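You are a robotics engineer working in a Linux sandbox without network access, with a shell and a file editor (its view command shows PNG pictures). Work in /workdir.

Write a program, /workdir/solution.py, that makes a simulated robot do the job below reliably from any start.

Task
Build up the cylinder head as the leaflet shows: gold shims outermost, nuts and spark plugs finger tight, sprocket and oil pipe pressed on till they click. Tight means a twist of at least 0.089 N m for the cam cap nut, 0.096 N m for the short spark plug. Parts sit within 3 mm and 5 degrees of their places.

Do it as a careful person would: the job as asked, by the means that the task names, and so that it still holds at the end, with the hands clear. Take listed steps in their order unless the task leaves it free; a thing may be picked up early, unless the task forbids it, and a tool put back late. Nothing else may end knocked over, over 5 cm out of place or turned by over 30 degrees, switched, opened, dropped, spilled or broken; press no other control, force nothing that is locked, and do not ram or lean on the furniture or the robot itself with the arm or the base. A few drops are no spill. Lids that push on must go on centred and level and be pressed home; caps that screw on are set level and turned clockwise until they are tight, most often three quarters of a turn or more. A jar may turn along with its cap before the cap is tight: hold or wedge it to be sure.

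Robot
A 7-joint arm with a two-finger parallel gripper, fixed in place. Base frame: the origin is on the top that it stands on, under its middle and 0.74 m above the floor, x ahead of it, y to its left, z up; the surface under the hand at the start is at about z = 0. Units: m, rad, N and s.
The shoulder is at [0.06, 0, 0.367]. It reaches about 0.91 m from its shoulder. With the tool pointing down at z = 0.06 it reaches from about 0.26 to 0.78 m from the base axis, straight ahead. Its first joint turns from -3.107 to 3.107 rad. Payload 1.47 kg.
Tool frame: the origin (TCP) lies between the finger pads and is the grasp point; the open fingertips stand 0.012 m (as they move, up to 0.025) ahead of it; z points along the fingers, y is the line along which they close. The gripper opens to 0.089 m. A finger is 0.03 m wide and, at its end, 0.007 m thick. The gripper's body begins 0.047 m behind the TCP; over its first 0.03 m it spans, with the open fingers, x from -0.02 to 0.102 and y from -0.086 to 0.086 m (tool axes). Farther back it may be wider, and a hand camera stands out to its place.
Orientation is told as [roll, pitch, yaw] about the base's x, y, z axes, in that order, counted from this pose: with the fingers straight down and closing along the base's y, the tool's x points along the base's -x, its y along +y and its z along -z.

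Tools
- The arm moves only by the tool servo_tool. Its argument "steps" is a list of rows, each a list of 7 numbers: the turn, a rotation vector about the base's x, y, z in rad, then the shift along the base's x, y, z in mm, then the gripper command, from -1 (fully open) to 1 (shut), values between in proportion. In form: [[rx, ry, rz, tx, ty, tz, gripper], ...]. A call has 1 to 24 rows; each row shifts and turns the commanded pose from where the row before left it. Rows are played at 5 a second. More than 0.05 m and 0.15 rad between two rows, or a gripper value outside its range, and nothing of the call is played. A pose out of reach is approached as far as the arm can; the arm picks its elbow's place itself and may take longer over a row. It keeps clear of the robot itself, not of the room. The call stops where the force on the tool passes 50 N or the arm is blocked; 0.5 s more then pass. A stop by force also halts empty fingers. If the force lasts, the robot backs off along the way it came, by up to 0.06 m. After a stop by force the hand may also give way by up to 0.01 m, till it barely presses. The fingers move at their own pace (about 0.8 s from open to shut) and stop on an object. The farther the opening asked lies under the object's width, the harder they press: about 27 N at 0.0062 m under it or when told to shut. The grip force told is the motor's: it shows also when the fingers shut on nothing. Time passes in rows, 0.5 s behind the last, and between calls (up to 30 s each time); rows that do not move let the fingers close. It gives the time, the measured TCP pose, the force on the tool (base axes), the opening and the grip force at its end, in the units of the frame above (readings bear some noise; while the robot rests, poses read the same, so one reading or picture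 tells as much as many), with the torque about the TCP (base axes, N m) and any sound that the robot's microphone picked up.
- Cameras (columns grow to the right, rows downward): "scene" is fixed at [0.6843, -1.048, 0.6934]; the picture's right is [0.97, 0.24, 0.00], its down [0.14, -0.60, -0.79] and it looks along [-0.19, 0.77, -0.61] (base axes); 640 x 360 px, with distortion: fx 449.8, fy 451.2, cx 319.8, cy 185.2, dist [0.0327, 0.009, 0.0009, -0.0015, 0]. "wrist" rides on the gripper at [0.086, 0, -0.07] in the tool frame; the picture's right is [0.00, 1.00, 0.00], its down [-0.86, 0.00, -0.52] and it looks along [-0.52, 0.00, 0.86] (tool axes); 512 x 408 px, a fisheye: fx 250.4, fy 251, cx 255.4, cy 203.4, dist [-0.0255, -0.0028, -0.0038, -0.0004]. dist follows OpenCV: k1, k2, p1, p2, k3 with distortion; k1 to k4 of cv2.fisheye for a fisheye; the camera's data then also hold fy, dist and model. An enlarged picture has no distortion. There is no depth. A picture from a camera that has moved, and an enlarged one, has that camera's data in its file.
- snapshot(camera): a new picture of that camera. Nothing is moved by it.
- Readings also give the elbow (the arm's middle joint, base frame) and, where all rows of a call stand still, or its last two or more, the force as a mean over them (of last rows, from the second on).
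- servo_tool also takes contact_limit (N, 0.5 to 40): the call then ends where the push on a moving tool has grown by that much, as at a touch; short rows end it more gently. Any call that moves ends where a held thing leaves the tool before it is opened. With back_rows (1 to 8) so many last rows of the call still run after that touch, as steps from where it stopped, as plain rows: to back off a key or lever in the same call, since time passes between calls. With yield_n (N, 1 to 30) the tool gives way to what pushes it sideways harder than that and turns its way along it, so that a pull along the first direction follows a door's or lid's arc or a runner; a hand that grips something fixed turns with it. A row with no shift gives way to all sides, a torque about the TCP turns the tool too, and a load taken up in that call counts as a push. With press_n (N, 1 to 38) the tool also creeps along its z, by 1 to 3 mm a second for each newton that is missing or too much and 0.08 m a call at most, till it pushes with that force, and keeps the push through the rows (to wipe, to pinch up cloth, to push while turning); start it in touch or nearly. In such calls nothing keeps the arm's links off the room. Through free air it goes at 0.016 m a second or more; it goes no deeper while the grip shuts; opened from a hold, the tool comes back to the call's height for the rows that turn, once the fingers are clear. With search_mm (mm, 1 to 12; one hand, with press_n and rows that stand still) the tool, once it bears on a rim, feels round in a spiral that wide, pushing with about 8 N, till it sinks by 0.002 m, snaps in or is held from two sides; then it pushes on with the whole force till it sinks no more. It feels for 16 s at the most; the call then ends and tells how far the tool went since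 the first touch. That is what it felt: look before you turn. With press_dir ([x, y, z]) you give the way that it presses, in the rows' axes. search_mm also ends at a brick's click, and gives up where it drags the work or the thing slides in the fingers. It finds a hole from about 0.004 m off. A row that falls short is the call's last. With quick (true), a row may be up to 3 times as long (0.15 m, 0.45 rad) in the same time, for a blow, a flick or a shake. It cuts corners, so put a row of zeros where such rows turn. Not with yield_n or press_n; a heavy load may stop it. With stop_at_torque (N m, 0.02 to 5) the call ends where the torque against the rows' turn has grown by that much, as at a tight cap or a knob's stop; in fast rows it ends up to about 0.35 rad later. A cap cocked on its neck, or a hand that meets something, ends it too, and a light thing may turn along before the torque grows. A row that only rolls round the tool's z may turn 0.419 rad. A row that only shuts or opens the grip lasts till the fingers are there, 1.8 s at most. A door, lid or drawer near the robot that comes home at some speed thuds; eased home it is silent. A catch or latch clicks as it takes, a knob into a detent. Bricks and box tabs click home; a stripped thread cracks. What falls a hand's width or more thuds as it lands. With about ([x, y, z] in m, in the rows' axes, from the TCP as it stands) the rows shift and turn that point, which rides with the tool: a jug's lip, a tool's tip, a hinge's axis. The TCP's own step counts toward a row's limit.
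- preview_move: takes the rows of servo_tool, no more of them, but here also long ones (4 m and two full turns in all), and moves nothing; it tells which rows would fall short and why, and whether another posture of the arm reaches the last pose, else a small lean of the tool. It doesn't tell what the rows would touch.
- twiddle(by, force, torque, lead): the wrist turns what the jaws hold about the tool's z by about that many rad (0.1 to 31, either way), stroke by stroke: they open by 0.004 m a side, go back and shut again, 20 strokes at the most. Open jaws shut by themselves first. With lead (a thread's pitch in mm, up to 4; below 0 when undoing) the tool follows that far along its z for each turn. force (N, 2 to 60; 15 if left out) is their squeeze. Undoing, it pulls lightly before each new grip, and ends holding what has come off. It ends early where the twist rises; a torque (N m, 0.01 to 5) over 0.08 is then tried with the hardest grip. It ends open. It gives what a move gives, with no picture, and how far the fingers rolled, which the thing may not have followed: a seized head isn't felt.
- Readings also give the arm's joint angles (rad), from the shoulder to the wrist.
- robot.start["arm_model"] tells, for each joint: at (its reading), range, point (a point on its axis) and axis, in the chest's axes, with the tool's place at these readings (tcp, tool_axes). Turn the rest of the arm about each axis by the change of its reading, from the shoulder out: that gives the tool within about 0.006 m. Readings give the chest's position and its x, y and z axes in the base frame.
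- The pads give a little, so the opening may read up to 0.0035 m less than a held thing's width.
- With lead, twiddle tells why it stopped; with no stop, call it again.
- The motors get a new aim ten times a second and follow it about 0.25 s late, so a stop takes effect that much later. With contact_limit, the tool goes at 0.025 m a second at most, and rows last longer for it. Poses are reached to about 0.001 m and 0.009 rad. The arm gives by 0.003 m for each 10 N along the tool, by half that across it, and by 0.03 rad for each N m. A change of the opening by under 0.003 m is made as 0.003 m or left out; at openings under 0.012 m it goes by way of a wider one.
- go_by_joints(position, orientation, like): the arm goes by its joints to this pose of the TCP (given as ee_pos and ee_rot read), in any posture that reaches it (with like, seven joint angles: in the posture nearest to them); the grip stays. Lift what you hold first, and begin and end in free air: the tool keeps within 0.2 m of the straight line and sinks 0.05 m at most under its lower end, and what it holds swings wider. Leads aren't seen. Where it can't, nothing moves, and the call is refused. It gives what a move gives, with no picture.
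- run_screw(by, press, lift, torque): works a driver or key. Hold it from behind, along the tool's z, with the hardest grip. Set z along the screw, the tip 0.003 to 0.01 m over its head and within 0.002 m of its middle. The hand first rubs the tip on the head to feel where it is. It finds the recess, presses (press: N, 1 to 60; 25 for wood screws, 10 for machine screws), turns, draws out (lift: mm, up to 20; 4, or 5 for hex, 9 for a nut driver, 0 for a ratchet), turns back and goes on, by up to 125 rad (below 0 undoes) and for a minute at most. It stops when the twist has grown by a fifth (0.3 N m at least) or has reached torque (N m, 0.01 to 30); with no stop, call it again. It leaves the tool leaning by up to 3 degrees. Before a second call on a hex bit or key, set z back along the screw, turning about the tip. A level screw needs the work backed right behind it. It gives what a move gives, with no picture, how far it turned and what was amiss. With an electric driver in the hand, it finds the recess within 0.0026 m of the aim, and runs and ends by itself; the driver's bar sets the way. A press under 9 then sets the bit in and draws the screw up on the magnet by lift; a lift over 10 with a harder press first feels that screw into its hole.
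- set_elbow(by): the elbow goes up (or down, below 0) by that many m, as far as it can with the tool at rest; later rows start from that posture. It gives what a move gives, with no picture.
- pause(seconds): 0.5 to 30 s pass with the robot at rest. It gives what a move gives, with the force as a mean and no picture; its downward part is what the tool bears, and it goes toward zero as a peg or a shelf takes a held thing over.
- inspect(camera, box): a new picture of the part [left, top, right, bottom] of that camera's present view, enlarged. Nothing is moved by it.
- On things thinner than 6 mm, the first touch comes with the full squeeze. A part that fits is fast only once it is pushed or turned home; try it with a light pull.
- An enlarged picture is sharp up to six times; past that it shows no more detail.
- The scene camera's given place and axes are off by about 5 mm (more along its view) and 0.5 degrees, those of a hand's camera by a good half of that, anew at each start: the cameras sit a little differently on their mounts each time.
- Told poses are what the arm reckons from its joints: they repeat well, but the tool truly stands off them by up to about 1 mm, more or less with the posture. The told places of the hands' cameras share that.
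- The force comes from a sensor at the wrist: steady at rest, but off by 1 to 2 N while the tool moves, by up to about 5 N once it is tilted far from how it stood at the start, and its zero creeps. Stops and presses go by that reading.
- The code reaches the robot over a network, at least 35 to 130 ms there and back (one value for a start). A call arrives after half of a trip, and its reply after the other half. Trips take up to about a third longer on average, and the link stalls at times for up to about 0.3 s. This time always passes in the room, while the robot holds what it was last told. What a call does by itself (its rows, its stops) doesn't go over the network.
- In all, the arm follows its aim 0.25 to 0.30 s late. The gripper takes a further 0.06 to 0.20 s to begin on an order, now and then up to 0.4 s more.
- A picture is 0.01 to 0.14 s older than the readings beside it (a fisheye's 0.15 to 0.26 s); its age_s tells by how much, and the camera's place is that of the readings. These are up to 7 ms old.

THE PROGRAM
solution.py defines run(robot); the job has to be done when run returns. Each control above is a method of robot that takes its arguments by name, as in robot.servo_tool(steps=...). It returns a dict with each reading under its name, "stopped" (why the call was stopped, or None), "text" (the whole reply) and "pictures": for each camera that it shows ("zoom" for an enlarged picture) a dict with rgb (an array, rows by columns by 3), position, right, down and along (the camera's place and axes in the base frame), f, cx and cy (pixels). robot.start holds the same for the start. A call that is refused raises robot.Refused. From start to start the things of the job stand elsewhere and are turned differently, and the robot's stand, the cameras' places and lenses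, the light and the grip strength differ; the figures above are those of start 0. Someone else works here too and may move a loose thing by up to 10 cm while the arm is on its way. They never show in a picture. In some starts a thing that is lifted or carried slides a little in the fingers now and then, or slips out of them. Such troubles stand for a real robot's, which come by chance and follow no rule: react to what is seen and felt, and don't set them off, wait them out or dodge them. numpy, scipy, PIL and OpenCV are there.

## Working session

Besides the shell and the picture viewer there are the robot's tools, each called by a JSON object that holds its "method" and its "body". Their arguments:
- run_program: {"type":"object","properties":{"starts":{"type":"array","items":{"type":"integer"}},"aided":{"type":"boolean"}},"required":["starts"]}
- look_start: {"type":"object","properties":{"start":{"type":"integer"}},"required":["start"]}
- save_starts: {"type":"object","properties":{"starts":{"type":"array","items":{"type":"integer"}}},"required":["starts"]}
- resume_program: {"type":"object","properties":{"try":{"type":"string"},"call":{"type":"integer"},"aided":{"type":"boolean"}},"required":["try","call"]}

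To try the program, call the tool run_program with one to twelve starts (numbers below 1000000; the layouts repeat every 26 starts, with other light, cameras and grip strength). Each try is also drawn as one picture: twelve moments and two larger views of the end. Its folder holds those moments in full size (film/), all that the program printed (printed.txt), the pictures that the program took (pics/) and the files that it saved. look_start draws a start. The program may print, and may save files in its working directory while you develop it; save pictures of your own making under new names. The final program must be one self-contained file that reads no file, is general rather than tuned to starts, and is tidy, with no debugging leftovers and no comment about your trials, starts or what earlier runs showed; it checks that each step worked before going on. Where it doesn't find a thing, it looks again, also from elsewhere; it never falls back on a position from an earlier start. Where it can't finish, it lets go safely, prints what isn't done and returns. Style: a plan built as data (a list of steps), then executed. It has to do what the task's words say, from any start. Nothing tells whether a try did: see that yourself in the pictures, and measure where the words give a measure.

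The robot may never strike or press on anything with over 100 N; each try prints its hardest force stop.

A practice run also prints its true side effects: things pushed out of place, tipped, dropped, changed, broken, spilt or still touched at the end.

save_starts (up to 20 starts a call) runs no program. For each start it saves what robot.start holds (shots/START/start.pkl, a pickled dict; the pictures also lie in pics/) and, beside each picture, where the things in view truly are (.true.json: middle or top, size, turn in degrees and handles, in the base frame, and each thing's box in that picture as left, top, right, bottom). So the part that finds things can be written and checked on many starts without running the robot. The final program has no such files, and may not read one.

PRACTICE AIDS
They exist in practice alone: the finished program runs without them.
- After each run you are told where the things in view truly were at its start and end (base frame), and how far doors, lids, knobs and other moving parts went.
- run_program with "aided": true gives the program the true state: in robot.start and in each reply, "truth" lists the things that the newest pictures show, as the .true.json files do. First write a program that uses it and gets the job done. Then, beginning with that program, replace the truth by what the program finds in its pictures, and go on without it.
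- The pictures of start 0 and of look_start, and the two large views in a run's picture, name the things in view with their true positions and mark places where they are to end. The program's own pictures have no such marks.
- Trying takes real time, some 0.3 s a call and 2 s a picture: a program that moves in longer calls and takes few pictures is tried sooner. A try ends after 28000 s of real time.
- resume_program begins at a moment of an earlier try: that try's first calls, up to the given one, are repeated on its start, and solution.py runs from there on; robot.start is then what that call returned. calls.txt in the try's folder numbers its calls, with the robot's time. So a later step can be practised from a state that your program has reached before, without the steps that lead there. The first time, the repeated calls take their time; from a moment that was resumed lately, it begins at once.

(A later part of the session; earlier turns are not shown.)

```bash
cd /workdir; cat src/10_geometry* src/20_models* src/25_kinds*
```

```text
import itertools
import re
from dataclasses import dataclass, replace
from functools import cached_property, lru_cache

import cv2
import numpy as np
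from scipy.optimize import least_squares
from scipy.spatial import ConvexHull, cKDTree
from scipy.spatial.transform import Rotation

# ---------------------------------------------------------------- geometry (mm, rad; poses are 4 x 4 matrices)

PI = np.pi
EX, EY, EZ = np.eye(3)


def unit(v):
    return v / np.maximum(np.linalg.norm(v, axis=-1, keepdims=True), 1e-9)


def wrap(angle):
    return (angle + PI) % (2 * PI) - PI


def pose(position=(0, 0, 0), rotation=None):
    T = np.eye(4)
    T[:3, 3] = position
    if rotation is not None:
        T[:3, :3] = rotation
    return T


def shift(x=0.0, y=0.0, z=0.0):
    return pose((x, y, z))


def turn(rotvec):
    angle = float(np.sqrt(np.dot(rotvec, rotvec)))
    if angle < 1e-12:
        return np.eye(4)
    x, y, z = np.asarray(rotvec) / angle
    K = np.array([[0, -z, y], [z, 0, -x], [-y, x, 0]])
    return pose(rotation=np.eye(3) + np.sin(angle) * K + (1 - np.cos(angle)) * K @ K)


def rot_x(angle):
    return turn(EX * angle)


def rot_y(angle):
    return turn(EY * angle)


def rot_z(angle):
    return turn(EZ * angle)


def inv(T):
    return np.linalg.inv(T)


def apply(T, points):
    return np.asarray(points) @ T[:3, :3].T + T[:3, 3]


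def turned_about(T, point, rotvec):
    return pose(point) @ turn(rotvec) @ pose(-np.asarray(point)) @ T


def rotvec_between(A, B):
    """The turn, in the outer frame, that takes pose A to pose B."""
    return Rotation.from_matrix(B[:3, :3] @ A[:3, :3].T).as_rotvec()


def align(a, b):
    """The smallest turn that takes direction a to direction b."""
    axis = np.cross(a, b)
    return unit(axis) * np.arctan2(np.linalg.norm(axis), np.dot(a, b))


def distance(A, B):
    return np.linalg.norm(A[:3, 3] - B[:3, 3])


def nearest_to(T, poses):
    """That of the poses which is turned least from T."""
    return poses[np.argmax((poses[:, :3, :3] * T[:3, :3]).sum((1, 2)))]


def levelled(T):
    return shift(*T[:2, 3]) @ rot_z(heading_of(T[:, 0]))


def heading_of(direction):
    return np.arctan2(direction[1], direction[0])


def box(x, y, z):
    return np.array(list(itertools.product(x, y, z)), float)


def grid(x, y, z, spacing):
    a, b = np.meshgrid(np.arange(x[0], x[1], spacing), np.arange(y[0], y[1], spacing))
    return np.stack([a, b, np.full(a.shape, float(z))], -1)


def lathe(profile, sides=24):
    """The corners of a convex body of revolution about z, from its (z, radius) pairs."""
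    a = np.arange(sides) * 2 * PI / sides
    return np.array([(r * np.cos(t), r * np.sin(t), z) for z, r in profile for t in a])


def rod(z0, z1, radius, sides=24):
    return lathe([(z0, radius), (z1, radius)], sides)


def prism(outline, z0, z1):
    return np.array([(x, y, z) for x, y in outline for z in (z0, z1)], float)


def ring(centre, radius, normal=EZ, span=(0, 2 * PI)):
    """A circle drawn on a face, as a chain of points and the face's normal."""
    a = np.linspace(*span, 25)
    side = unit(np.cross(normal, EZ)) if abs(normal[2]) < 0.9 else EX
    return np.asarray(centre) + radius * (np.outer(np.cos(a), side) + np.outer(np.sin(a), np.cross(side, normal))), normal


def frame_mark(x, y, z):
    corners = [(x[0], y[0]), (x[1], y[0]), (x[1], y[1]), (x[0], y[1]), (x[0], y[0])]
    return np.array([(a, b, z) for a, b in corners], float), EZ


class Shape:
    """A union of convex solids, with lines drawn on it and none inside the `cut`; knows which of its edges a camera sees."""

    def __init__(self, solids, marks=(), spacing=1.5, cut=None):
        self.spacing = spacing
        self.hulls = [ConvexHull(points) for points in solids]
        self.planes = [np.unique(hull.equations.round(5), axis=0) for hull in self.hulls]
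        self.corners = np.vstack([hull.points[hull.vertices] for hull in self.hulls])
        self.middles = np.array([hull.points.mean(0) for hull in self.hulls])
        self.radii = np.array([np.linalg.norm(hull.points - m, axis=1).max() for hull, m in zip(self.hulls, self.middles)])
        self.centre = (self.corners.min(0) + self.corners.max(0)) / 2
        self.radius = np.linalg.norm(self.corners - self.centre, axis=1).max()
        self.girth = 7 * self.radius
        self.balance = np.average(self.middles, 0, [hull.volume for hull in self.hulls])
        edges = [(a, b, normal, normal) for chain, normal in marks for a, b in zip(chain, chain[1:])]
        drawn = len(edges)
        for hull in self.hulls:
            for i, (simplex, others) in enumerate(zip(hull.simplices, hull.neighbors)):
                for k, j in enumerate(others):
                    if j > i and hull.equations[i, :3] @ hull.equations[j, :3] < 0.9999:
                        a, b = hull.points[np.delete(simplex, k)]
                        edges.append((a, b, hull.equations[i, :3], hull.equations[j, :3]))
        rows = []
        for index, (a, b, first, second) in enumerate(edges):
            length = np.linalg.norm(b - a)
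            n = max(1, round(length / spacing))
            sharp = index < drawn or first @ second < 0.6
            rows += [np.r_[a + (b - a) * (k + 0.5) / n, (b - a) / length, first, second, sharp, length / n] for k in range(n)]
        rows = np.array(rows)
        point, first, second = rows[:, :3], rows[:, 6:9], rows[:, 9:12]
        keep = np.all([self.distance(point + 0.6 * a - 0.3 * b) > 0 for a, b in ((first, second), (second, first))], axis=0)
        rows = rows[keep & (cut is None or cut.distance(point) > 0)]
        self.points, self.tangents, self.first, self.second = (rows[:, k:k + 3] for k in (0, 3, 6, 9))
        self.sharp, self.lengths = rows[:, 12] > 0, rows[:, 13]

    def distance(self, points):
        """A lower bound of each point's distance from the shape, below 0 inside."""
        return np.min([(points @ p[:, :3].T + p[:, 3]).max(1) for p in self.planes], axis=0)

    def hides(self, points, eye, margin=-0.25):
        hidden = np.zeros(len(points), bool)
        if not len(points):
            return hidden
        middle = points.mean(0)
        aside = np.linalg.norm(np.cross(self.middles - eye, unit(middle - eye)), axis=1)
        for k in np.flatnonzero(aside < self.radii + np.linalg.norm(points - middle, axis=1).max()):
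            p = self.planes[k]
            start = points @ p[:, :3].T + p[:, 3] - margin
            rate = p[:, :3] @ eye + p[:, 3] - margin - start
            t = -start / np.where(np.abs(rate) < 1e-9, 1e-9, rate)
            hidden |= np.where(rate < 0, t, 0).max(1).clip(0) < np.where(rate < 0, 1, t).min(1).clip(None, 1)
        return hidden

    def edges_seen_from(self, eye):
        sight = eye - self.points
        a, b = (sight * self.first).sum(1) > 0, (sight * self.second).sum(1) > 0
        index = np.flatnonzero((a != b) | (self.sharp & a))
        return index[~self.hides(self.points[index], eye)] if len(self.hulls) > 1 else index

    @cached_property
    def core(self):
        """Points spread through the inside."""
        points = np.random.default_rng(0).uniform(self.corners.min(0), self.corners.max(0), (1000, 3))
        depth = -self.distance(points)
        return points[depth > 0.15 * depth.max()][:40]

    @cached_property
    def skin(self):
        """Points spread over the surface."""
        found, spacing = [], 1.5 * self.spacing
        for hull in self.hulls:
            for a, b, c in hull.points[hull.simplices]:
                n = int(max(np.linalg.norm(b - a), np.linalg.norm(c - a), np.linalg.norm(c - b)) / spacing) + 1
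                i, j = np.triu_indices(n + 1)
                found.append(a + np.outer(i / n, b - a) + np.outer(1 - j / n, c - a))
        found = np.vstack(found)
        found = found[np.unique(np.round(found / spacing * 1.2), axis=0, return_index=True)[1]]
        return np.vstack([found[self.distance(found) > -0.5], self.points[self.sharp]])


# ---------------------------------------------------------------- the kit
# Head frame: x along the camshaft toward the chain end, y toward the leaflet, z up from the table.

BOARD_TOP, LOW_DECK, DECK, CAM_AXIS, STUD_TOP = 15.0, 60.0, 77.0, 103.0, 127.0
BORES, SADDLES, STUD_Y, PORT_X, PORT_Y, PLUG_Y = (-78, -22, 22, 78), (-50, 50), 23, 22, 35, -64
ALONG_X = rot_y(PI / 2)

HEAD = Shape(
    [box((-100, 100), (-37, 48), (BOARD_TOP, DECK)), box((-100, 100), (-87, -30), (BOARD_TOP, LOW_DECK))]
    + [box((x - 9, x + 9), (s * 11.15, s * 32), (DECK - 1, CAM_AXIS)) for x in SADDLES for s in (-1, 1)]
    + [box((x - 9, x + 9), (-13, 13), (DECK - 1, CAM_AXIS - 11)) for x in SADDLES]
    + [lathe([(CAM_AXIS - 1, 3.9), (STUD_TOP - 1.2, 3.9), (STUD_TOP, 2.8)], 12) + (x, s * STUD_Y, 0)
       for x in SADDLES for s in (-1, 1)],
    [ring((x, 0, DECK), 14) for x in BORES]
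    + [ring((s * PORT_X, PORT_Y, DECK), r) for s in (-1, 1) for r in (4.22, 7.27)]
    + [ring((x, PLUG_Y, LOW_DECK), r) for x in SADDLES for r in (7.09, 12.26)]
    + [frame_mark((70, 98), (-72, -56), LOW_DECK), frame_mark((-25, 25), (-74, -54), LOW_DECK)], spacing=4)

BOARD_X, BOARD_Y, TABLE_EDGE = (-340, 340), (-126, 174), -172
POSTS = (-305, -258, -211, -164)
BOARD = Shape([box(BOARD_X, BOARD_Y, (0, BOARD_TOP))], spacing=3)
MAT = Shape([box((-500, 500), (TABLE_EDGE + 5, 300), (-0.1, 0))], spacing=500)
PEGS = Shape([rod(BOARD_TOP, 22, 3.6, 8) + (x, 34, 0) for x in POSTS])
FIXTURES = Shape(
    [rod(BOARD_TOP, 23, 7.5, 12) + (x, -26, 0) for x in POSTS]
    + [box((s * 100, s * 112), (-60, 22), (BOARD_TOP, 23)) for s in (-1, 1)]
    + [box((-70, 70), y, (BOARD_TOP, 23)) for y in ((-99, -87), (48, 60))]
    + [box((x - 16, x + 16), (-100, -69), (BOARD_TOP, 31)) for x in (210, 280)]
    + [box((x - 7, x + 7), (114, 150), (BOARD_TOP, 72)) for x in SADDLES]
    + [box((x - 12, x + 12), (87, 111), (BOARD_TOP, 28.5)) for x in (228, 272)]
    + [box((214, 236), (-8, 16), (BOARD_TOP, 27)), box((220, 230), (-19, 27), (BOARD_TOP, 27))]
    + [box((280, 300), (-22, 30), (BOARD_TOP, 31)), box((287, 293), (-28, 36), (BOARD_TOP, 31))], spacing=3)
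NAME_PLATE = Shape([box((-85, 85), (-122, -104), (BOARD_TOP - 0.2, BOARD_TOP + 0.1))])

# Leaflet frame: x along its foot, y toward its back.
LEAFLET_LEAN = rot_x(np.radians(62))
LEAFLET = Shape([apply(LEAFLET_LEAN, box((-210, 210), (0, 300), (-1, 1)))], spacing=6)

TAPPET = Shape([lathe([(0, 12.1), (1.5, 13.5), (24, 13.5)])], [ring((0, 0, 24), 12.15)])
SHIM = Shape([lathe([(0, 10.4), (0.6, 11), (3.4, 11), (4, 10.4)])])
NUT = Shape([rod(0, 13, 7.5, 6)], [ring((0, 0, 13), 4.3), ring((0, 0, 0), 4.3, -EZ)], spacing=1)
CAP = Shape(
    [prism([(sx * x, sy * y) for x, y in ((32, 4), (28, 9)) for sx in (-1, 1) for sy in (-1, 1)], 0, 16),
     np.vstack([box((-15.5, 15.5), (-9, 9), (15.4,)), box((-9.1, 9.1), (-9, 9), (19,))])],
    [ring((s * STUD_Y, 0, z), 4.55, n) for s in (-1, 1) for z, n in ((16, EZ), (0, -EZ))]
    + [ring((0, s * 9, 0), 11.2, s * EY, (0, PI)) for s in (-1, 1)]
    + [(box((s * 11.2,), (-9, 9), (0,)), -EZ) for s in (-1, 1)], cut=Shape([box((-11, 11), (-10, 10), (-1, 1))]))
PLUG = Shape([lathe([(0, 5.8), (1, 6.8), (13, 6.8)]), rod(12, 21, 10), rod(20, 31, 12, 6),
              lathe([(30, 6.1), (48, 6.1), (63.3, 5)]), rod(62.5, 72.5, 2.8, 12)])
SPACER = Shape([lathe([(-5, 13.3), (-4.3, 14), (4.3, 14), (5, 13.3)])], [ring((0, 0, s * 5), 7.6, s * EZ) for s in (-1, 1)])
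SPROCKET = Shape([rod(-7, 7, 12.3), rod(-2.2, 2.2, 26)], [ring((0, 0, s * 7), 7.8, s * EZ) for s in (-1, 1)])
PIPE = Shape(
    [rod(0, 38, 3.5, 12) + (s * PORT_X, 0, 0) for s in (-1, 1)]
    + [lathe([(8, 6.4), (13.5, 6.4), (14.5, 5.4)], 16) + (s * PORT_X, 0, 0) for s in (-1, 1)]
    + [apply(shift(z=47) @ ALONG_X, points)
       for points in (rod(-14, 14, 3.5, 12), lathe([(-9, 5.4), (-8.2, 6.2), (8.2, 6.2), (9, 5.4)]))])
CAMSHAFT = Shape(
    [rod(-96, 101, 8.6), rod(100, 104, 12.8), lathe([(103, 6.9), (130, 6.9), (134, 4.5)])]
    + [rod(x - 9, x + 9, 10.9) for x in SADDLES] + [rod(s * 37, s * 40, 13.8) for s in (-1, 1)]
    + [np.vstack([rod(x - 6, x + 6, 12.4), rod(x - 6, x + 6, 5.2) + (-8.8, s * 8.8, 0)]) for x, s in zip(BORES, (1, -1, 1, -1))],
    spacing=2.5)



@dataclass(eq=False)
class Kind:
    name: str
    shape: Shape
    count: int
    pinches: tuple          # where the pads may bear: (point between them, closing direction, width, dislike)
    spins: int = 1          # in how many rolls about its z it is gripped alike
    rests: tuple = ()       # how it may lie: (attitude with the long side along x, headings to try)
    props: tuple = ()       # the slopes at which it may be propped on something
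    tint: tuple = None      # weights of log red, green and blue that come to over 1 on it
    flip: np.ndarray = None  # turns it end for end, where both ends are alike
    twin: np.ndarray = None  # turns it end for end, where the ends only look much alike
    bites: tuple = (4, 7)   # how far the fingertips pass the point between the pads

    @cached_property
    def symmetries(self):
        ends = [np.eye(4)] + [self.flip] * (self.flip is not None)
        return np.array([end @ roll for end in ends for roll in rolls(self.spins)])

    @cached_property
    def ups(self):
        """The directions in the part that point up when it lies at rest."""
        found = [attitude[2, :3] @ S[:3, :3] for attitude, _ in self.rests for S in self.symmetries]
        return np.unique(np.round(found, 3) + 0.0, axis=0)


def headings(span, step):
    return np.radians(np.arange(0, span, step))


def rolls(count):
    return np.array([rot_z(a) for a in headings(360, 360 / count)])


def end_for_end(length):
    return shift(z=length) @ rot_x(PI)


ROUND = 24
UPRIGHT, INVERTED, ON_SIDE, ON_FLAT = np.eye(4), rot_x(PI), rot_x(PI / 2), ALONG_X @ rot_z(PI / 6)
GOLD, BLUE = (0.7, 0.7, -1.4), (-2, 0, 2)
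KINDS = {kind.name: kind for kind in (
    Kind("plug", PLUG, 2, [((0, 0, 42), EY, 12, 0), ((0, 0, 49), EY, 12, 0), ((0, 0, 58), EY, 10.6, 0.4), ((0, 0, 7), EY, 13.6, 1),
                           ((0, 0, 25), EY, 23, 1), ((0, 0, 36), EZ, 74, 1.2)], ROUND,
         ((ON_FLAT, headings(360, 10)),), (-0.3, -0.15, 0.15, 0.3)),
    Kind("tappet", TAPPET, 4, [((0, 0, 20), EY, 27, 0), ((0, 0, 10), EY, 27, 0.1), ((0, 0, 12), EZ, 24, 0.5)], ROUND,
         ((UPRIGHT, [0]), (ON_FLAT, headings(180, 15))), twin=end_for_end(24)),
    Kind("nut", NUT, 4, [((0, 0, 10), EY, 13, 0), ((0, 0, 10), EX, 15, 0.6)], 6,
         ((UPRIGHT, headings(60, 20)), (ON_FLAT, headings(180, 20))), tint=GOLD, flip=end_for_end(13)),
    Kind("cap", CAP, 2, [((0, 0, 10), EX, 64, 0), ((0, 0, 11), EY, 18, 0.2)]
         + [((22, 0, 9), s * axis, width, 0.6) for s in (-1, 1) for axis, width in ((EY, 18), (EZ, 16))], 2,
         ((UPRIGHT, headings(180, 10)), (INVERTED, headings(180, 10)), (ON_SIDE, headings(360, 10))), (-0.33, 0.33)),
    *(Kind(name, SHIM, 2, [((0, 0, 2), EY, 22, 0)], ROUND, ((UPRIGHT, [0]),), tint=tint, flip=end_for_end(4), bites=(1.4,))
      for name, tint in (("gold shim", GOLD), ("blue shim", BLUE))),
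    Kind("camshaft", CAMSHAFT, 1, [((0, 0, 0), s * EY, 17.4, 0) for s in (-1, 1)]),
    Kind("spacer", SPACER, 1, [((0, 0, 0), s * EY, 28, 0) for s in (-1, 1)]),
    Kind("sprocket", SPROCKET, 1, [((0, 0, 0), s * EY, 55, 0) for s in (-1, 1)]),
    Kind("oil pipe", PIPE, 1, [((0, 0, 47), EY, 12.6, 0)], 2))}
SHIMS = KINDS["gold shim"], KINDS["blue shim"]
SHIM_POSTS = np.array([shift(x, -26.4, 23) for x in POSTS])
HOMES = [("camshaft", shift(0, 131.6, 75) @ ALONG_X), ("spacer", shift(225.2, 3.6, 35) @ ALONG_X),
         ("sprocket", shift(290.2, 3.6, 48) @ ALONG_X), ("oil pipe", shift(250, 99, 20.5))]


@dataclass(eq=False)
class Step:
    """One part and its place on the head."""
    kind: Kind
    seat: np.ndarray        # the part's pose when home, in the head frame
    engage: float           # how far short of the seat it can first touch
    push: float             # the force at which a push toward the seat ends, N
    play: float = 2.2       # how far short of the seat it may be let go
    thread: float = 0.0     # the last mm of the way that are screwed
    clicks: bool = False
    way_out: tuple = (0, 0, 1)
    part: "Part" = None     # the part that is on the seat or on its way in
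    fast: bool = False      # screwed tight or clicked

    def __str__(self):
        return f"{self.kind.name} at ({self.seat[0, 3]:.0f}, {self.seat[1, 3]:.0f})"

    @property
    def stands(self):
        """Whether the part stays in its hole when it is let go before it is fast."""
        return self.engage - self.thread > 4

    @property
    def standoff(self):
        return self.engage + 14

    def out(self, head):
        return head[:3, :3] @ self.way_out

    def pose_at(self, head, gap):
        return pose(self.out(head) * gap) @ head @ self.seat

    def correction(self, T, goal):
        """The move that takes the part from pose T to the goal; a round or threaded part keeps its roll."""
        spin = align(T[:3, 2], goal[:3, 2]) if self.thread or self.kind.spins == ROUND else rotvec_between(T, goal)
        return pose(goal[:3, 3] - T[:3, 3]) @ turned_about(np.eye(4), T[:3, 3], spin)

    def gap_of(self, head, T):
        """How far a part at that pose is short of the seat, and how far beside the way in."""
        offset = apply(T, self.kind.shape.centre) - apply(head @ self.seat, self.kind.shape.centre)
        return offset @ self.out(head), np.linalg.norm(np.cross(offset, self.out(head)))


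def build_plan():
    """The leaflet's steps, in its order."""
    return [
        *(Step(KINDS["tappet"], shift(x, 0, 63), engage=14, push=7, play=2.5) for x in BORES),
        *(Step(KINDS["gold shim" if abs(x) == max(BORES) else "blue shim"], shift(x, 0, 86), engage=1.5, push=3, play=4) for x in BORES),
        Step(KINDS["camshaft"], shift(z=CAM_AXIS) @ ALONG_X, engage=11, push=10),
        *(Step(KINDS["cap"], shift(x, 0, CAM_AXIS) @ rot_z(PI / 2), engage=24, push=8) for x in SADDLES),
        *(Step(KINDS["nut"], shift(x, s * STUD_Y, 119), engage=8, push=3, thread=7) for x in SADDLES for s in (-1, 1)),
        Step(KINDS["spacer"], shift(109, 0, CAM_AXIS) @ ALONG_X, engage=30, push=5, way_out=(1, 0, 0)),
        Step(KINDS["sprocket"], shift(122, 0, CAM_AXIS) @ ALONG_X, engage=19, push=8, play=3.5, clicks=True, way_out=(1, 0, 0)),
        Step(KINDS["oil pipe"], shift(0, PORT_Y, 68.5), engage=8.5, push=6, play=3.5, clicks=True),
        *(Step(KINDS["plug"], shift(x, PLUG_Y, 48), engage=12, push=4, play=5, thread=5.5) for x in SADDLES)]
```

```bash
cd /workdir; cat src/30_vision* src/40_hand*
```

```text
# ---------------------------------------------------------------- pictures and fitting shapes to their edges

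CHANCE = 0.4    # a match no better than this tells nothing


class View:
    """One picture with its camera. A hand camera's known mounting error is taken out."""

    def __init__(self, picture, mounting=np.eye(4)):
        u, _, vt = np.linalg.svd(np.column_stack([picture[k] for k in ("right", "down", "along")]))
        self.told = pose(np.asarray(picture["position"]) * 1000, u @ vt)
        self.camera = self.told @ mounting
        self.fingers = []
        self.focal = np.array([picture["f"], picture.get("fy", picture["f"])])
        self.middle = np.array([picture["cx"], picture["cy"]])
        self.distortion = picture.get("dist")
        self.rgb = np.ascontiguousarray(picture["rgb"])
        self.size = np.array(self.rgb.shape[1::-1])
        tone = cv2.GaussianBlur(np.log(self.rgb.astype(np.float32) + 20), (0, 0), 0.8)
        self.slopes = [cv2.Sobel(tone, cv2.CV_32F, dx, 1 - dx, scale=1 / 8) for dx in (1, 0)]
        self.free = self.telling = np.ones(self.rgb.shape[:2], np.uint8)
        self.foreign = np.zeros(self.rgb.shape[:2], np.float32)
        self._maps = {}

    @property
    def eye(self):
        return self.camera[:3, 3]

    def project(self, points):
        local = (points - self.eye) @ self.camera[:3, :3]
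        xy = local[..., :2] / np.maximum(local[..., 2:], 1.0)
        if self.distortion is not None:
            r2 = (xy ** 2).sum(-1, keepdims=True).clip(0, 2)
            xy = xy * (1 + self.distortion[0] * r2 + self.distortion[1] * r2 ** 2)
        return xy * self.focal + self.middle

    def shows(self, pixels, border=2):
        return ((pixels >= border) & (pixels <= self.size - 1 - border)).all(-1)

    def scale_at(self, point):
        """Pixels per mm."""
        return self.focal[0] / max((point - self.eye) @ self.camera[:3, 2], 1.0)

    def ray(self, pixel):
        return self.camera[:3, :3] @ np.append((pixel - self.middle) / self.focal, 1)

    def sample(self, image, pixels):
        pixels = pixels.astype(np.float32)
        return cv2.remap(image, pixels[..., 0], pixels[..., 1], cv2.INTER_LINEAR)

    def contrast(self, pixels, normals):
        """The colour step across the given normals, less the step along them."""
        gx, gy = (self.sample(slope, pixels) for slope in self.slopes)
        nx, ny = normals[:, None, :1], normals[:, None, 1:]
        return np.linalg.norm(gx * nx + gy * ny, axis=-1) - 1.5 * np.linalg.norm(gx * ny - gy * nx, axis=-1)

    @cached_property
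    def edges(self):
        """For each of 12 directions, how surely an edge runs through each pixel."""
        gx, gy = self.slopes
        xx, xy, yy = ((a * b).sum(-1) for a, b in ((gx, gx), (gx, gy), (gy, gy)))
        maps = []
        for a in np.arange(12) * PI / 12:
            c, s = np.float32(np.cos(a)), np.float32(np.sin(a))
            across = np.sqrt(np.abs(c * c * xx + 2 * c * s * xy + s * s * yy))
            along = np.sqrt(np.abs(xx + yy - across ** 2))
            maps.append(edge_certainty(across - 1.5 * along - 0.5 * cv2.blur(across, (9, 9))))
        return (255 * np.array(maps)).astype(np.uint8)

    def mask(self, bodies, rim=0):
        """1 where the bodies show, and for `rim` pixels around them."""
        mask = np.zeros(self.rgb.shape[:2], np.uint8)
        for shape, T in bodies:
            for hull in shape.hulls:
                points = apply(T, hull.points)
                ahead = (points - self.eye) @ self.camera[:3, 2] - 20
                if ahead.min() < 0 < ahead.max():
                    i, j = np.nonzero(np.outer(ahead > 0, ahead < 0))
                    points = np.vstack([points[ahead > 0], points[i] + (points[j] - points[i]) * (ahead[i] / (ahead[i] - ahead[j]))[:, None]])
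                if ahead.max() > 0:
                    cv2.fillConvexPoly(mask, cv2.convexHull(self.project(points).astype(np.int32)), 1)
        return widened(mask, rim)

    def explain(self, bodies, head):
        """Sets the known bodies aside, and marks what has not the colour of the board or the mat (above 0)."""
        self._maps = {}
        scale = self.focal[0] / np.linalg.norm(self.eye * EZ / self.camera[2, 2])
        self.free = 1 - self.mask([*bodies, *self.fingers], round(1.5 * scale))
        rgb = cv2.GaussianBlur(self.rgb, (0, 0), max(1.0, 0.4 * scale)).astype(np.float32)
        tone = np.log(rgb + 8)
        hue, readable = tone[..., ::2] - tone[..., 1:2], (self.free > 0) & (rgb.max(-1) < 245)
        plate, board, table = (self.mask([(shape, head)]) for shape in (NAME_PLATE, BOARD, MAT))
        away, seam = np.full(board.shape, np.inf, np.float32), plate.copy()
        for area in (plate, board & (1 - plate), table & (1 - board)):
            seam |= widened(area, round(2 * scale)) & widened(1 - area, round(3 * scale))
            if (readable & (area > 0)).sum() > 200 * scale ** 2:
                off = np.linalg.norm(hue - np.median(hue[readable & (area > 0)], axis=0), axis=-1)
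                away = np.where(widened(area, round(2 * scale)), np.minimum(away, off), away)
        self.foreign = np.clip((away - 0.11) / 0.1, np.float32(0.5) * widened(plate, round(2 * scale)) - 0.5, 0.5) * (readable & np.isfinite(away))
        near_thing = widened(cv2.blur(self.foreign, (5, 5)), round(2 * scale)) > 0.2
        self.telling = self.free * ((widened(table, round(2 * scale)) > seam) | near_thing)

    def evidence_maps(self, step, border):
        """Evidence for (above 0) and against an edge of each direction, and a thing: shrunk by `step`, with a border."""
        if (step, border) not in self._maps:
            maps = [(widened(sure * self.telling, (step + 1) // 2) / np.float32(255) - CHANCE) * self.telling for sure in self.edges]
            maps = [cv2.GaussianBlur(np.float32(m[::step, ::step]), (3, 3), 0.6) for m in [*maps, self.foreign]]
            self._maps[step, border] = np.pad(maps, ((0, 0), (border, border + 1), (border, border + 1)))
        return self._maps[step, border]


def widened(image, pixels):
    return cv2.dilate(image, np.ones((2 * pixels + 1,) * 2))


def edge_certainty(contrast):
    return np.clip((contrast - 0.006) / 0.03, 0, 1)


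def outline(shape, T, view, screens=()):
    """The shape's edge points that the view shows: their indices, pixels and normals in the picture."""
    index = shape.edges_seen_from(apply(inv(T), view.eye))
    points = apply(T, shape.points[index])
    pixels = view.project(points)
    keep = view.shows(pixels)
    for screen, S in [*screens, *view.fingers]:
        keep[keep] = ~screen.hides(apply(inv(S), points[keep]), apply(inv(S), view.eye))
    index, points, pixels = index[keep], points[keep], pixels[keep]
    along = unit(view.project(points + 0.1 * shape.tangents[index] @ T[:3, :3].T) - pixels)
    return index, pixels, along[:, ::-1] * (1, -1)


def edge_profiles(view, pixels, normals, reach):
    offsets = np.arange(-int(2 * reach) - 6, int(2 * reach) + 7) / 2
    contrast = view.contrast(pixels[:, None] + offsets[None, :, None] * normals[:, None], normals)
    crisp = contrast[:, 6:-6] - 0.5 * np.minimum(contrast[:, :-12], contrast[:, 12:]).clip(0)
    return offsets[6:-6], contrast[:, 5:-5], crisp


def nearest_edges(view, pixels, normals, reach):
    """For each point, how far along its normal the likeliest edge lies, and how sure that edge is."""
    offsets, contrast, crisp = edge_profiles(view, pixels, normals, reach)
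    before, here, after = contrast[:, :-2], contrast[:, 1:-1], contrast[:, 2:]
    sure = edge_certainty(crisp) * ((here >= before) & (here > after))
    liking = sure * np.abs(here) ** 0.3 * np.exp(-(offsets / reach) ** 2)
    at = np.arange(len(pixels)), liking.argmax(1)
    bend = np.minimum(before[at] - 2 * here[at] + after[at], -1e-6)
    return offsets[at[1]] + 0.25 * np.clip((before[at] - after[at]) / bend, -1, 1), sure[at]


@dataclass
class Fit:
    pose: np.ndarray
    match: float = 0.0      # the share of the expected edges that are there
    evidence: float = 0.0   # from edges and colour, in mm of edge
    length: float = 0.0     # of the edges that should show, mm


def judge(shape, T, views, screens=(), tolerance=0.45):
    found = length = evidence = 0.0
    for view in views:
        index, pixels, normals = outline(shape, T, view, screens)
        if len(index):
            scale = view.scale_at(apply(T, shape.centre))
            slack = max(1.2, tolerance * scale)
            offset, sure = nearest_edges(view, pixels, normals, 1.5 * slack)
            sure = sure * np.exp(-(offset / slack) ** 4)
            found += sure @ shape.lengths[index]
            length += shape.lengths[index].sum()
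            evidence += (sure - CHANCE) * view.sample(view.telling, pixels[None])[0] @ shape.lengths[index]
            if view.foreign.any():
                around = view.mask([(shape, T)], round(4 * scale)) > view.mask([(shape, T)], round(2 * scale))
                spill = view.foreign[around].clip(0).sum() / (around.sum() + 1)
                evidence += (view.sample(view.foreign, view.project(apply(T, shape.core))[None]).mean() - 4 * spill) * shape.girth
    return Fit(T, found / max(length, 1e-6), evidence / (len(views) + 0.5), length)


def refine(shape, T, views, reaches=(3, 2, 1.2, 0.8), slack=(9, 9, 9, 0.3, 0.3, 0.3), axes=np.eye(3),
           screens=(), prior=None):
    """Pulls pose T onto the pictures' edges. `reaches` are the search widths in mm, round by round;
    `slack` is how far the pose may be off `prior` along and about `axes`."""
    prior = T if prior is None else prior
    stiffness = np.kron(np.eye(2), axes.T) / np.array(slack)[:, None]
    for reach in reaches:
        pairs = []
        for view in views:
            index, pixels, normals = outline(shape, T, view, screens)
            if len(index) > 5:
                scale = view.scale_at(apply(T, shape.centre))
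                width = max(2.0, reach * scale)
                offset, sure = nearest_edges(view, pixels, normals, width)
                pairs.append((view, shape.points[index], pixels + offset[:, None] * normals, normals, sure, width))
        for _ in range(4):
            centre = apply(T, shape.centre)
            rows, errors = [stiffness], [stiffness @ np.r_[apply(prior, shape.centre) - centre, rotvec_between(T, prior)]]
            for view, local, target, normals, sure, width in pairs:
                points = apply(T, local)
                pixels = view.project(points)
                error = ((target - pixels) * normals).sum(1)
                slope = np.column_stack([((view.project(points + e) - pixels) * normals).sum(1) for e in 0.01 * np.eye(3)]) * 100
                weight = np.sqrt(sure / (1 + (3 * error / width) ** 2)) / width
                rows.append(np.column_stack([slope, np.cross(points - centre, slope)]) * weight[:, None])
                errors.append(error * weight)
            step = np.linalg.lstsq(np.vstack(rows), np.concatenate(errors), rcond=None)[0]
            T = pose(step[:3]) @ turned_about(T, centre, step[3:])
    return judge(shape, T, views, screens, min(0.45, 0.6 * reaches[-1]))


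def match_map(shape, T, views, moves, grain):
    """For each of the moves, the evidence (mm of edge) that the shape lies there."""
    centre = apply(T, shape.centre)
    score, seen = np.zeros(moves.shape[:2]), 0.5
    for view in views:
        index = shape.edges_seen_from(apply(inv(T), view.eye))
        length, index = shape.lengths[index].sum(), index[::1 + len(index) // (20 + 2 * int(shape.radius))]
        points, step = apply(T, shape.points[index]), max(1, round(grain * view.scale_at(centre)))
        pixels, offsets = view.project(points), (view.project(centre + moves) - view.project(centre)) / step
        along = view.project(points + 0.1 * shape.tangents[index] @ T[:3, :3].T) - pixels
        bins = np.round(np.arctan2(along[:, 1], along[:, 0]) / PI * 12 + 6).astype(int) % 12
        n = 8 * int(np.abs(offsets).max() / 8 + 1)
        maps = view.evidence_maps(step, 2 * n)
        for pixels, layers, weight in ((pixels, bins, length), (view.project(apply(T, shape.core)), -1, shape.girth)):
            rows = np.column_stack([np.round(pixels / step) + n, np.zeros(len(pixels)) + layers]).astype(int)
            total = np.zeros((2 * n + 1, 2 * n + 1), np.float32)
            for x, y, k in rows[((rows[:, :2] >= 0) & (rows[:, :2] < np.array(maps.shape[:0:-1]) - 2 * n)).all(1)].tolist():
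                total += maps[k, y:y + 2 * n + 1, x:x + 2 * n + 1]
            score += view.sample(total, offsets + n) * weight / len(rows)
        seen += view.shows(view.project(centre + moves))
    return score / seen


def slide(shape, T, views, reach, grain=1.0):
    """The best place for the shape when it slides level by up to `reach` mm: its evidence and the pose."""
    moves = grid((-reach, reach + 0.1), (-reach, reach + 0.1), 0, grain)
    score = match_map(shape, T, views, moves, grain)
    return score.max(), pose(moves.reshape(-1, 3)[score.argmax()]) @ T

# ---------------------------------------------------------------- the arm and its hand

FULL_OPENING = 88.8
TOOL_AT_ZERO = pose(rotation=np.diag([-1.0, 1, -1]))
CAMERA = pose((86.3, 0, -69.4), np.column_stack([(0, 1, 0), (-0.8553, 0, -0.5182), (-0.5182, 0, 0.8553)]))
BEST_SIGHT = 0.25      # the angle to the tool's z at which the camera's view is freest of the fingers
NEAREST_WRIST = 205.0  # to the first joint's axis
FULL_STRETCH = 0.995


class Setback(Exception):
    """A try did not work, and another may."""


class DeadEnd(Exception):
    """No further try is of use."""


def downward(heading, tilt=0.0):
    """Fingers down, the camera's side toward `heading` and lifted by `tilt`."""
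    return rot_z(heading) @ rot_y(-tilt) @ rot_x(PI)


def finger_reach(opening):
    return float(np.interp(opening, (35, 50, 70, FULL_OPENING), (25, 23.2, 19, 12.6)))


def grip_command(opening):
    return float(np.clip(1 - 2 * opening / FULL_OPENING, -1, 1))


def hand_boxes(narrow, wide):
    """Boxes (low corner, high corner) around the hand while its opening lies between the two."""
    tip, back, a, b = finger_reach(narrow), finger_reach(wide) - 43, narrow / 2, wide / 2
    fingers = [((-15, a, back), (15, b + 7, tip)), ((-11, a, back), (11, b + 12.5, tip - 6)),
               ((-14, a, -50), (14, b + 22, tip - 41)), ((-14, a, -90), (14, min(b + 45, 78), tip - 50))]
    mirrored = [((lo[0], -hi[1], lo[2]), (hi[0], -lo[1], hi[2])) for lo, hi in fingers]
    body = [((-22, -54, -62), (22, 54, -47)), ((-30, -54, -85), (30, 54, -60)), ((-38, -54, -150), (38, 54, -80)),
            ((66, -22, -108), (106, 22, -52)), ((30, -10, -125), (80, 10, -78)), ((-62, -25, -125), (-30, 25, -70)),
            ((-45, -45, -295), (45, 45, -150))]
    return np.array(fingers + mirrored + body, float)


@lru_cache
def fingers_shape(opening):
    boxes = hand_boxes(opening, opening)[[0, 1, 2, 4, 5, 6]] + [[-0.7], [0.7]]
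    return Shape([box(*b.T) for b in boxes], spacing=50)


class Kinematics:
    def __init__(self, start):
        model = start["arm_model"]
        chest = pose(np.array(start["chest position"]) * 1000, np.array(start["chest axes"]).T)
        self.zero, self.limits = np.array(model["at"]), np.array(model["range"])
        self.points = apply(chest, np.array(model["point"]) * 1000)
        self.axes = unit(np.array(model["axis"]) @ chest[:3, :3].T)
        self.tool = chest @ pose(np.array(model["tcp"]) * 1000, np.array(model["tool_axes"]).T)
        self.shoulder = self.points[1]
        upper, fore = np.linalg.norm(self.points[[3, 4]] - self.points[[1, 3]], axis=1)
        self.span = upper + fore

    def forward(self, joints):
        T, points, axes = np.eye(4), [], []
        for point, axis, angle in zip(self.points, self.axes, joints - self.zero):
            points.append(apply(T, point))
            axes.append(T[:3, :3] @ axis)
            step = turn(axis * angle)
            step[:3, 3] = point - step[:3, :3] @ point
            T = T @ step
        return T @ self.tool, np.array(points), np.array(axes)

    def outward(self, point):
        return heading_of(point - self.shoulder)

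    def wrist_offset(self, T):
        return (apply(T, (0, 0, -200)) - self.shoulder)[:2]

    def kept_out(self, T, nearest):
        offset = self.wrist_offset(T)
        return shift(*(unit(offset) * max(0, nearest - np.linalg.norm(offset)))) @ T

    def roll_between(self, A, B, last_joint):
        """The turn about the tool's z from A to B, the way round that the last joint, at its present angle, allows."""
        roll = shortest_roll(A, B)
        a, b = (self.nearest_joints(T)[0] for T in (A, B))
        wanted = b[6] - last_joint - wrap(a[6] - last_joint) - wrap(b[0] - a[0])
        return wanted + wrap(roll - wanted)

    def stretch(self, T):
        """Roughly how far the wrist is from the shoulder, as a share of the arm's length."""
        z = T[..., :3, 2]
        flange = T[..., :3, 3] - 247 * z - self.shoulder
        across = flange - (flange * z).sum(-1, keepdims=True) * z
        return np.linalg.norm(flange - 76 * unit(across), axis=-1) / self.span

    def nearest_joints(self, T):
        """Joint angles with the elbow up, and by how much they miss the pose."""
        q = np.array([heading_of(self.wrist_offset(T)), 0.3, 0, 1.7, 0, 1.0, 0])
        q[6] = shortest_roll(self.forward(q)[0], T)
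        for _ in range(40):
            tool, points, axes = self.forward(q)
            error = np.r_[T[:3, 3] - tool[:3, 3], 300 * rotvec_between(tool, T), -10 * q[2], -3 * q[4]]
            J = np.vstack([np.cross(axes, tool[:3, 3] - points).T, 300 * axes.T, 10 * np.eye(7)[2], 3 * np.eye(7)[4]])
            step = np.linalg.solve(J.T @ J + 60 * np.eye(7), J.T @ error)
            q += step * min(1, 0.5 / max(np.abs(step).max(), 1e-9))
            if np.abs(step).max() < 3e-3:
                break
        q[6] = wrap(q[6])
        return q, np.linalg.norm(error[:6])

    def solve(self, T):
        """Joint angles with room to spare in every joint, or None."""
        if self.stretch(T) > FULL_STRETCH or np.linalg.norm(self.wrist_offset(T)) < NEAREST_WRIST:
            return None
        q, miss = self.nearest_joints(T)
        room = np.minimum(q - self.limits[:, 0], self.limits[:, 1] - q)
        return q if miss < 2 and (room > (0.1, 0.1, 0.1, 0.06, 0.1, 0.1, 0.06)).all() else None


class Hand:
    """Moves the tool and keeps the newest readings. `aim` is the pose last commanded."""

    def __init__(self, robot):
        self.robot = robot
        self.arm = Kinematics(robot.start)
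        self.lens = robot.start["pictures"]["wrist"]
        self.mounting = np.eye(4)
        self.command = -1.0
        self.clicks = 0
        self.read(robot.start)
        self.aim = self.tool

    def read(self, reply):
        self.tool = pose(np.array(reply["ee_pos"]) * 1000, Rotation.from_euler("xyz", reply["ee_rot"]).as_matrix()) @ TOOL_AT_ZERO
        self.joints = np.array(reply["joint angles"])
        self.opening = reply["opening"] * 1000
        self.force = np.array(reply["contact_force"])
        self.text = reply["text"]
        self.clicks += bool(re.search("heard:.*(snap|click)", self.text))
        self.stopped = bool(reply["stopped"]) or "out of reach" in self.text

    def follow(self, path, rests=0, **options):
        """Plays one row for each pose. Tells whether the last one was reached without a stop."""
        path = [T for A, B in zip([self.aim] + path, path) for T in between(A, B, 49.5, stride=0.149)]
        path += (path[-1:] or [self.aim]) * rests
        for start in range(0, len(path), 24):
            rows = []
            for T in path[start:start + 24]:
                rows.append([*map(float, rotvec_between(self.aim, T)), *map(float, T[:3, 3] - self.aim[:3, 3]), self.command])
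                self.aim = T
            self.read(self.robot.servo_tool(steps=rows, **options))
            if self.stopped:
                self.aim = self.tool
                return False
        return True

    def line(self, goal, pace=45.0, rests=0, **options):
        return self.follow(between(self.aim, goal, pace), rests, **options)

    def settle(self, goal):
        """In free air: makes up for what the commanded pose has drifted from the measured one."""
        if distance(self.tool, self.aim) > 1.5 or np.linalg.norm(rotvec_between(self.tool, self.aim)) > 0.012:
            self.aim = self.tool
            self.line(goal, rests=1)

    def by_joints(self, goal, joints):
        angles = Rotation.from_matrix((goal @ inv(TOOL_AT_ZERO))[:3, :3]).as_euler("xyz")
        self.read(self.robot.go_by_joints(position=(goal[:3, 3] / 1000).tolist(), orientation=angles.tolist(), like=joints.tolist()))
        self.aim = self.tool

    def advance(self, goal, pace, force):
        """Goes to the goal unless something holds the tool up; a mere brush doesn't end the move."""
        for _ in range(4):
            before = self.tool
            if self.line(goal, pace, contact_limit=force) or distance(self.tool, before) < 1 or distance(self.tool, goal) < 1:
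                break

    def ease(self, free_force):
        """Gives way until the force is as it was in free air."""
        for _ in range(3):
            push = self.force - free_force
            if np.linalg.norm(push) > 3:
                self.line(pose(push / 3.3) @ self.aim, 5, rests=1)

    def set_opening(self, opening):
        self.command = grip_command(opening)
        self.follow([], rests=1)

    def twiddle(self, angle, torque, lead):
        """Tells how far the fingers rolled, and whether the twist ended it. The jaws are left open."""
        self.read(self.robot.twiddle(by=angle, force=15, torque=torque, lead=lead))
        self.aim, self.command = self.tool, grip_command(self.opening)
        rolled = re.search(r"fingers rolled: (-?[\d.]+)", self.text)
        return float(rolled[1]) if rolled else 0.0, "rose to the torque" in self.text

    def picture(self, point, radius):
        """An enlarged picture of the ball of that radius around the point."""
        local = apply(inv(self.tool @ CAMERA @ self.mounting), point)
        angle = np.arctan2(np.linalg.norm(local[:2]), local[2])
        bent = angle * (1 + sum(k * angle ** (2 * i + 2) for i, k in enumerate(self.lens["dist"])))
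        middle = unit(local[:2]) * bent * self.lens["f"] + (self.lens["cx"], self.lens["cy"])
        half = max(36.0, self.lens["f"] * np.arctan(radius / np.linalg.norm(local)))
        size = np.array(self.lens["rgb"].shape[1::-1])
        middle = np.clip(middle, 20, size - 20)
        corners = np.clip([middle - half, middle + half], 0, size).round().ravel()
        reply = self.robot.inspect(camera="wrist", box=[int(c) for c in corners])
        view = View(reply["pictures"]["zoom"], self.mounting)
        view.tool = view.told @ inv(CAMERA)
        view.fingers = [(fingers_shape(round(self.opening)), view.tool)]
        return view


def shortest_roll(A, B):
    swung = turn(align(A[:3, 2], B[:3, 2])) @ A
    return heading_of(swung[:3, :3].T @ B[:3, 0])


def between(A, B, pace=45.0, roll=None, parts=1, stride=0.14):
    """Poses from A to B, `parts` to a row: the tool's z swings straight over while the tool rolls about it."""
    swing, way = align(A[:3, 2], B[:3, 2]), B[:3, 3] - A[:3, 3]
    roll = shortest_roll(A, B) if roll is None else roll
    n = parts * (int(max(np.linalg.norm(way) / pace, np.hypot(roll, np.linalg.norm(swing)) / stride)) + 1)
    return [pose(A[:3, 3] + way * s, (turn(swing * s) @ A @ rot_z(roll * s))[:3, :3]) for s in np.arange(1, n + 1) / n]
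```

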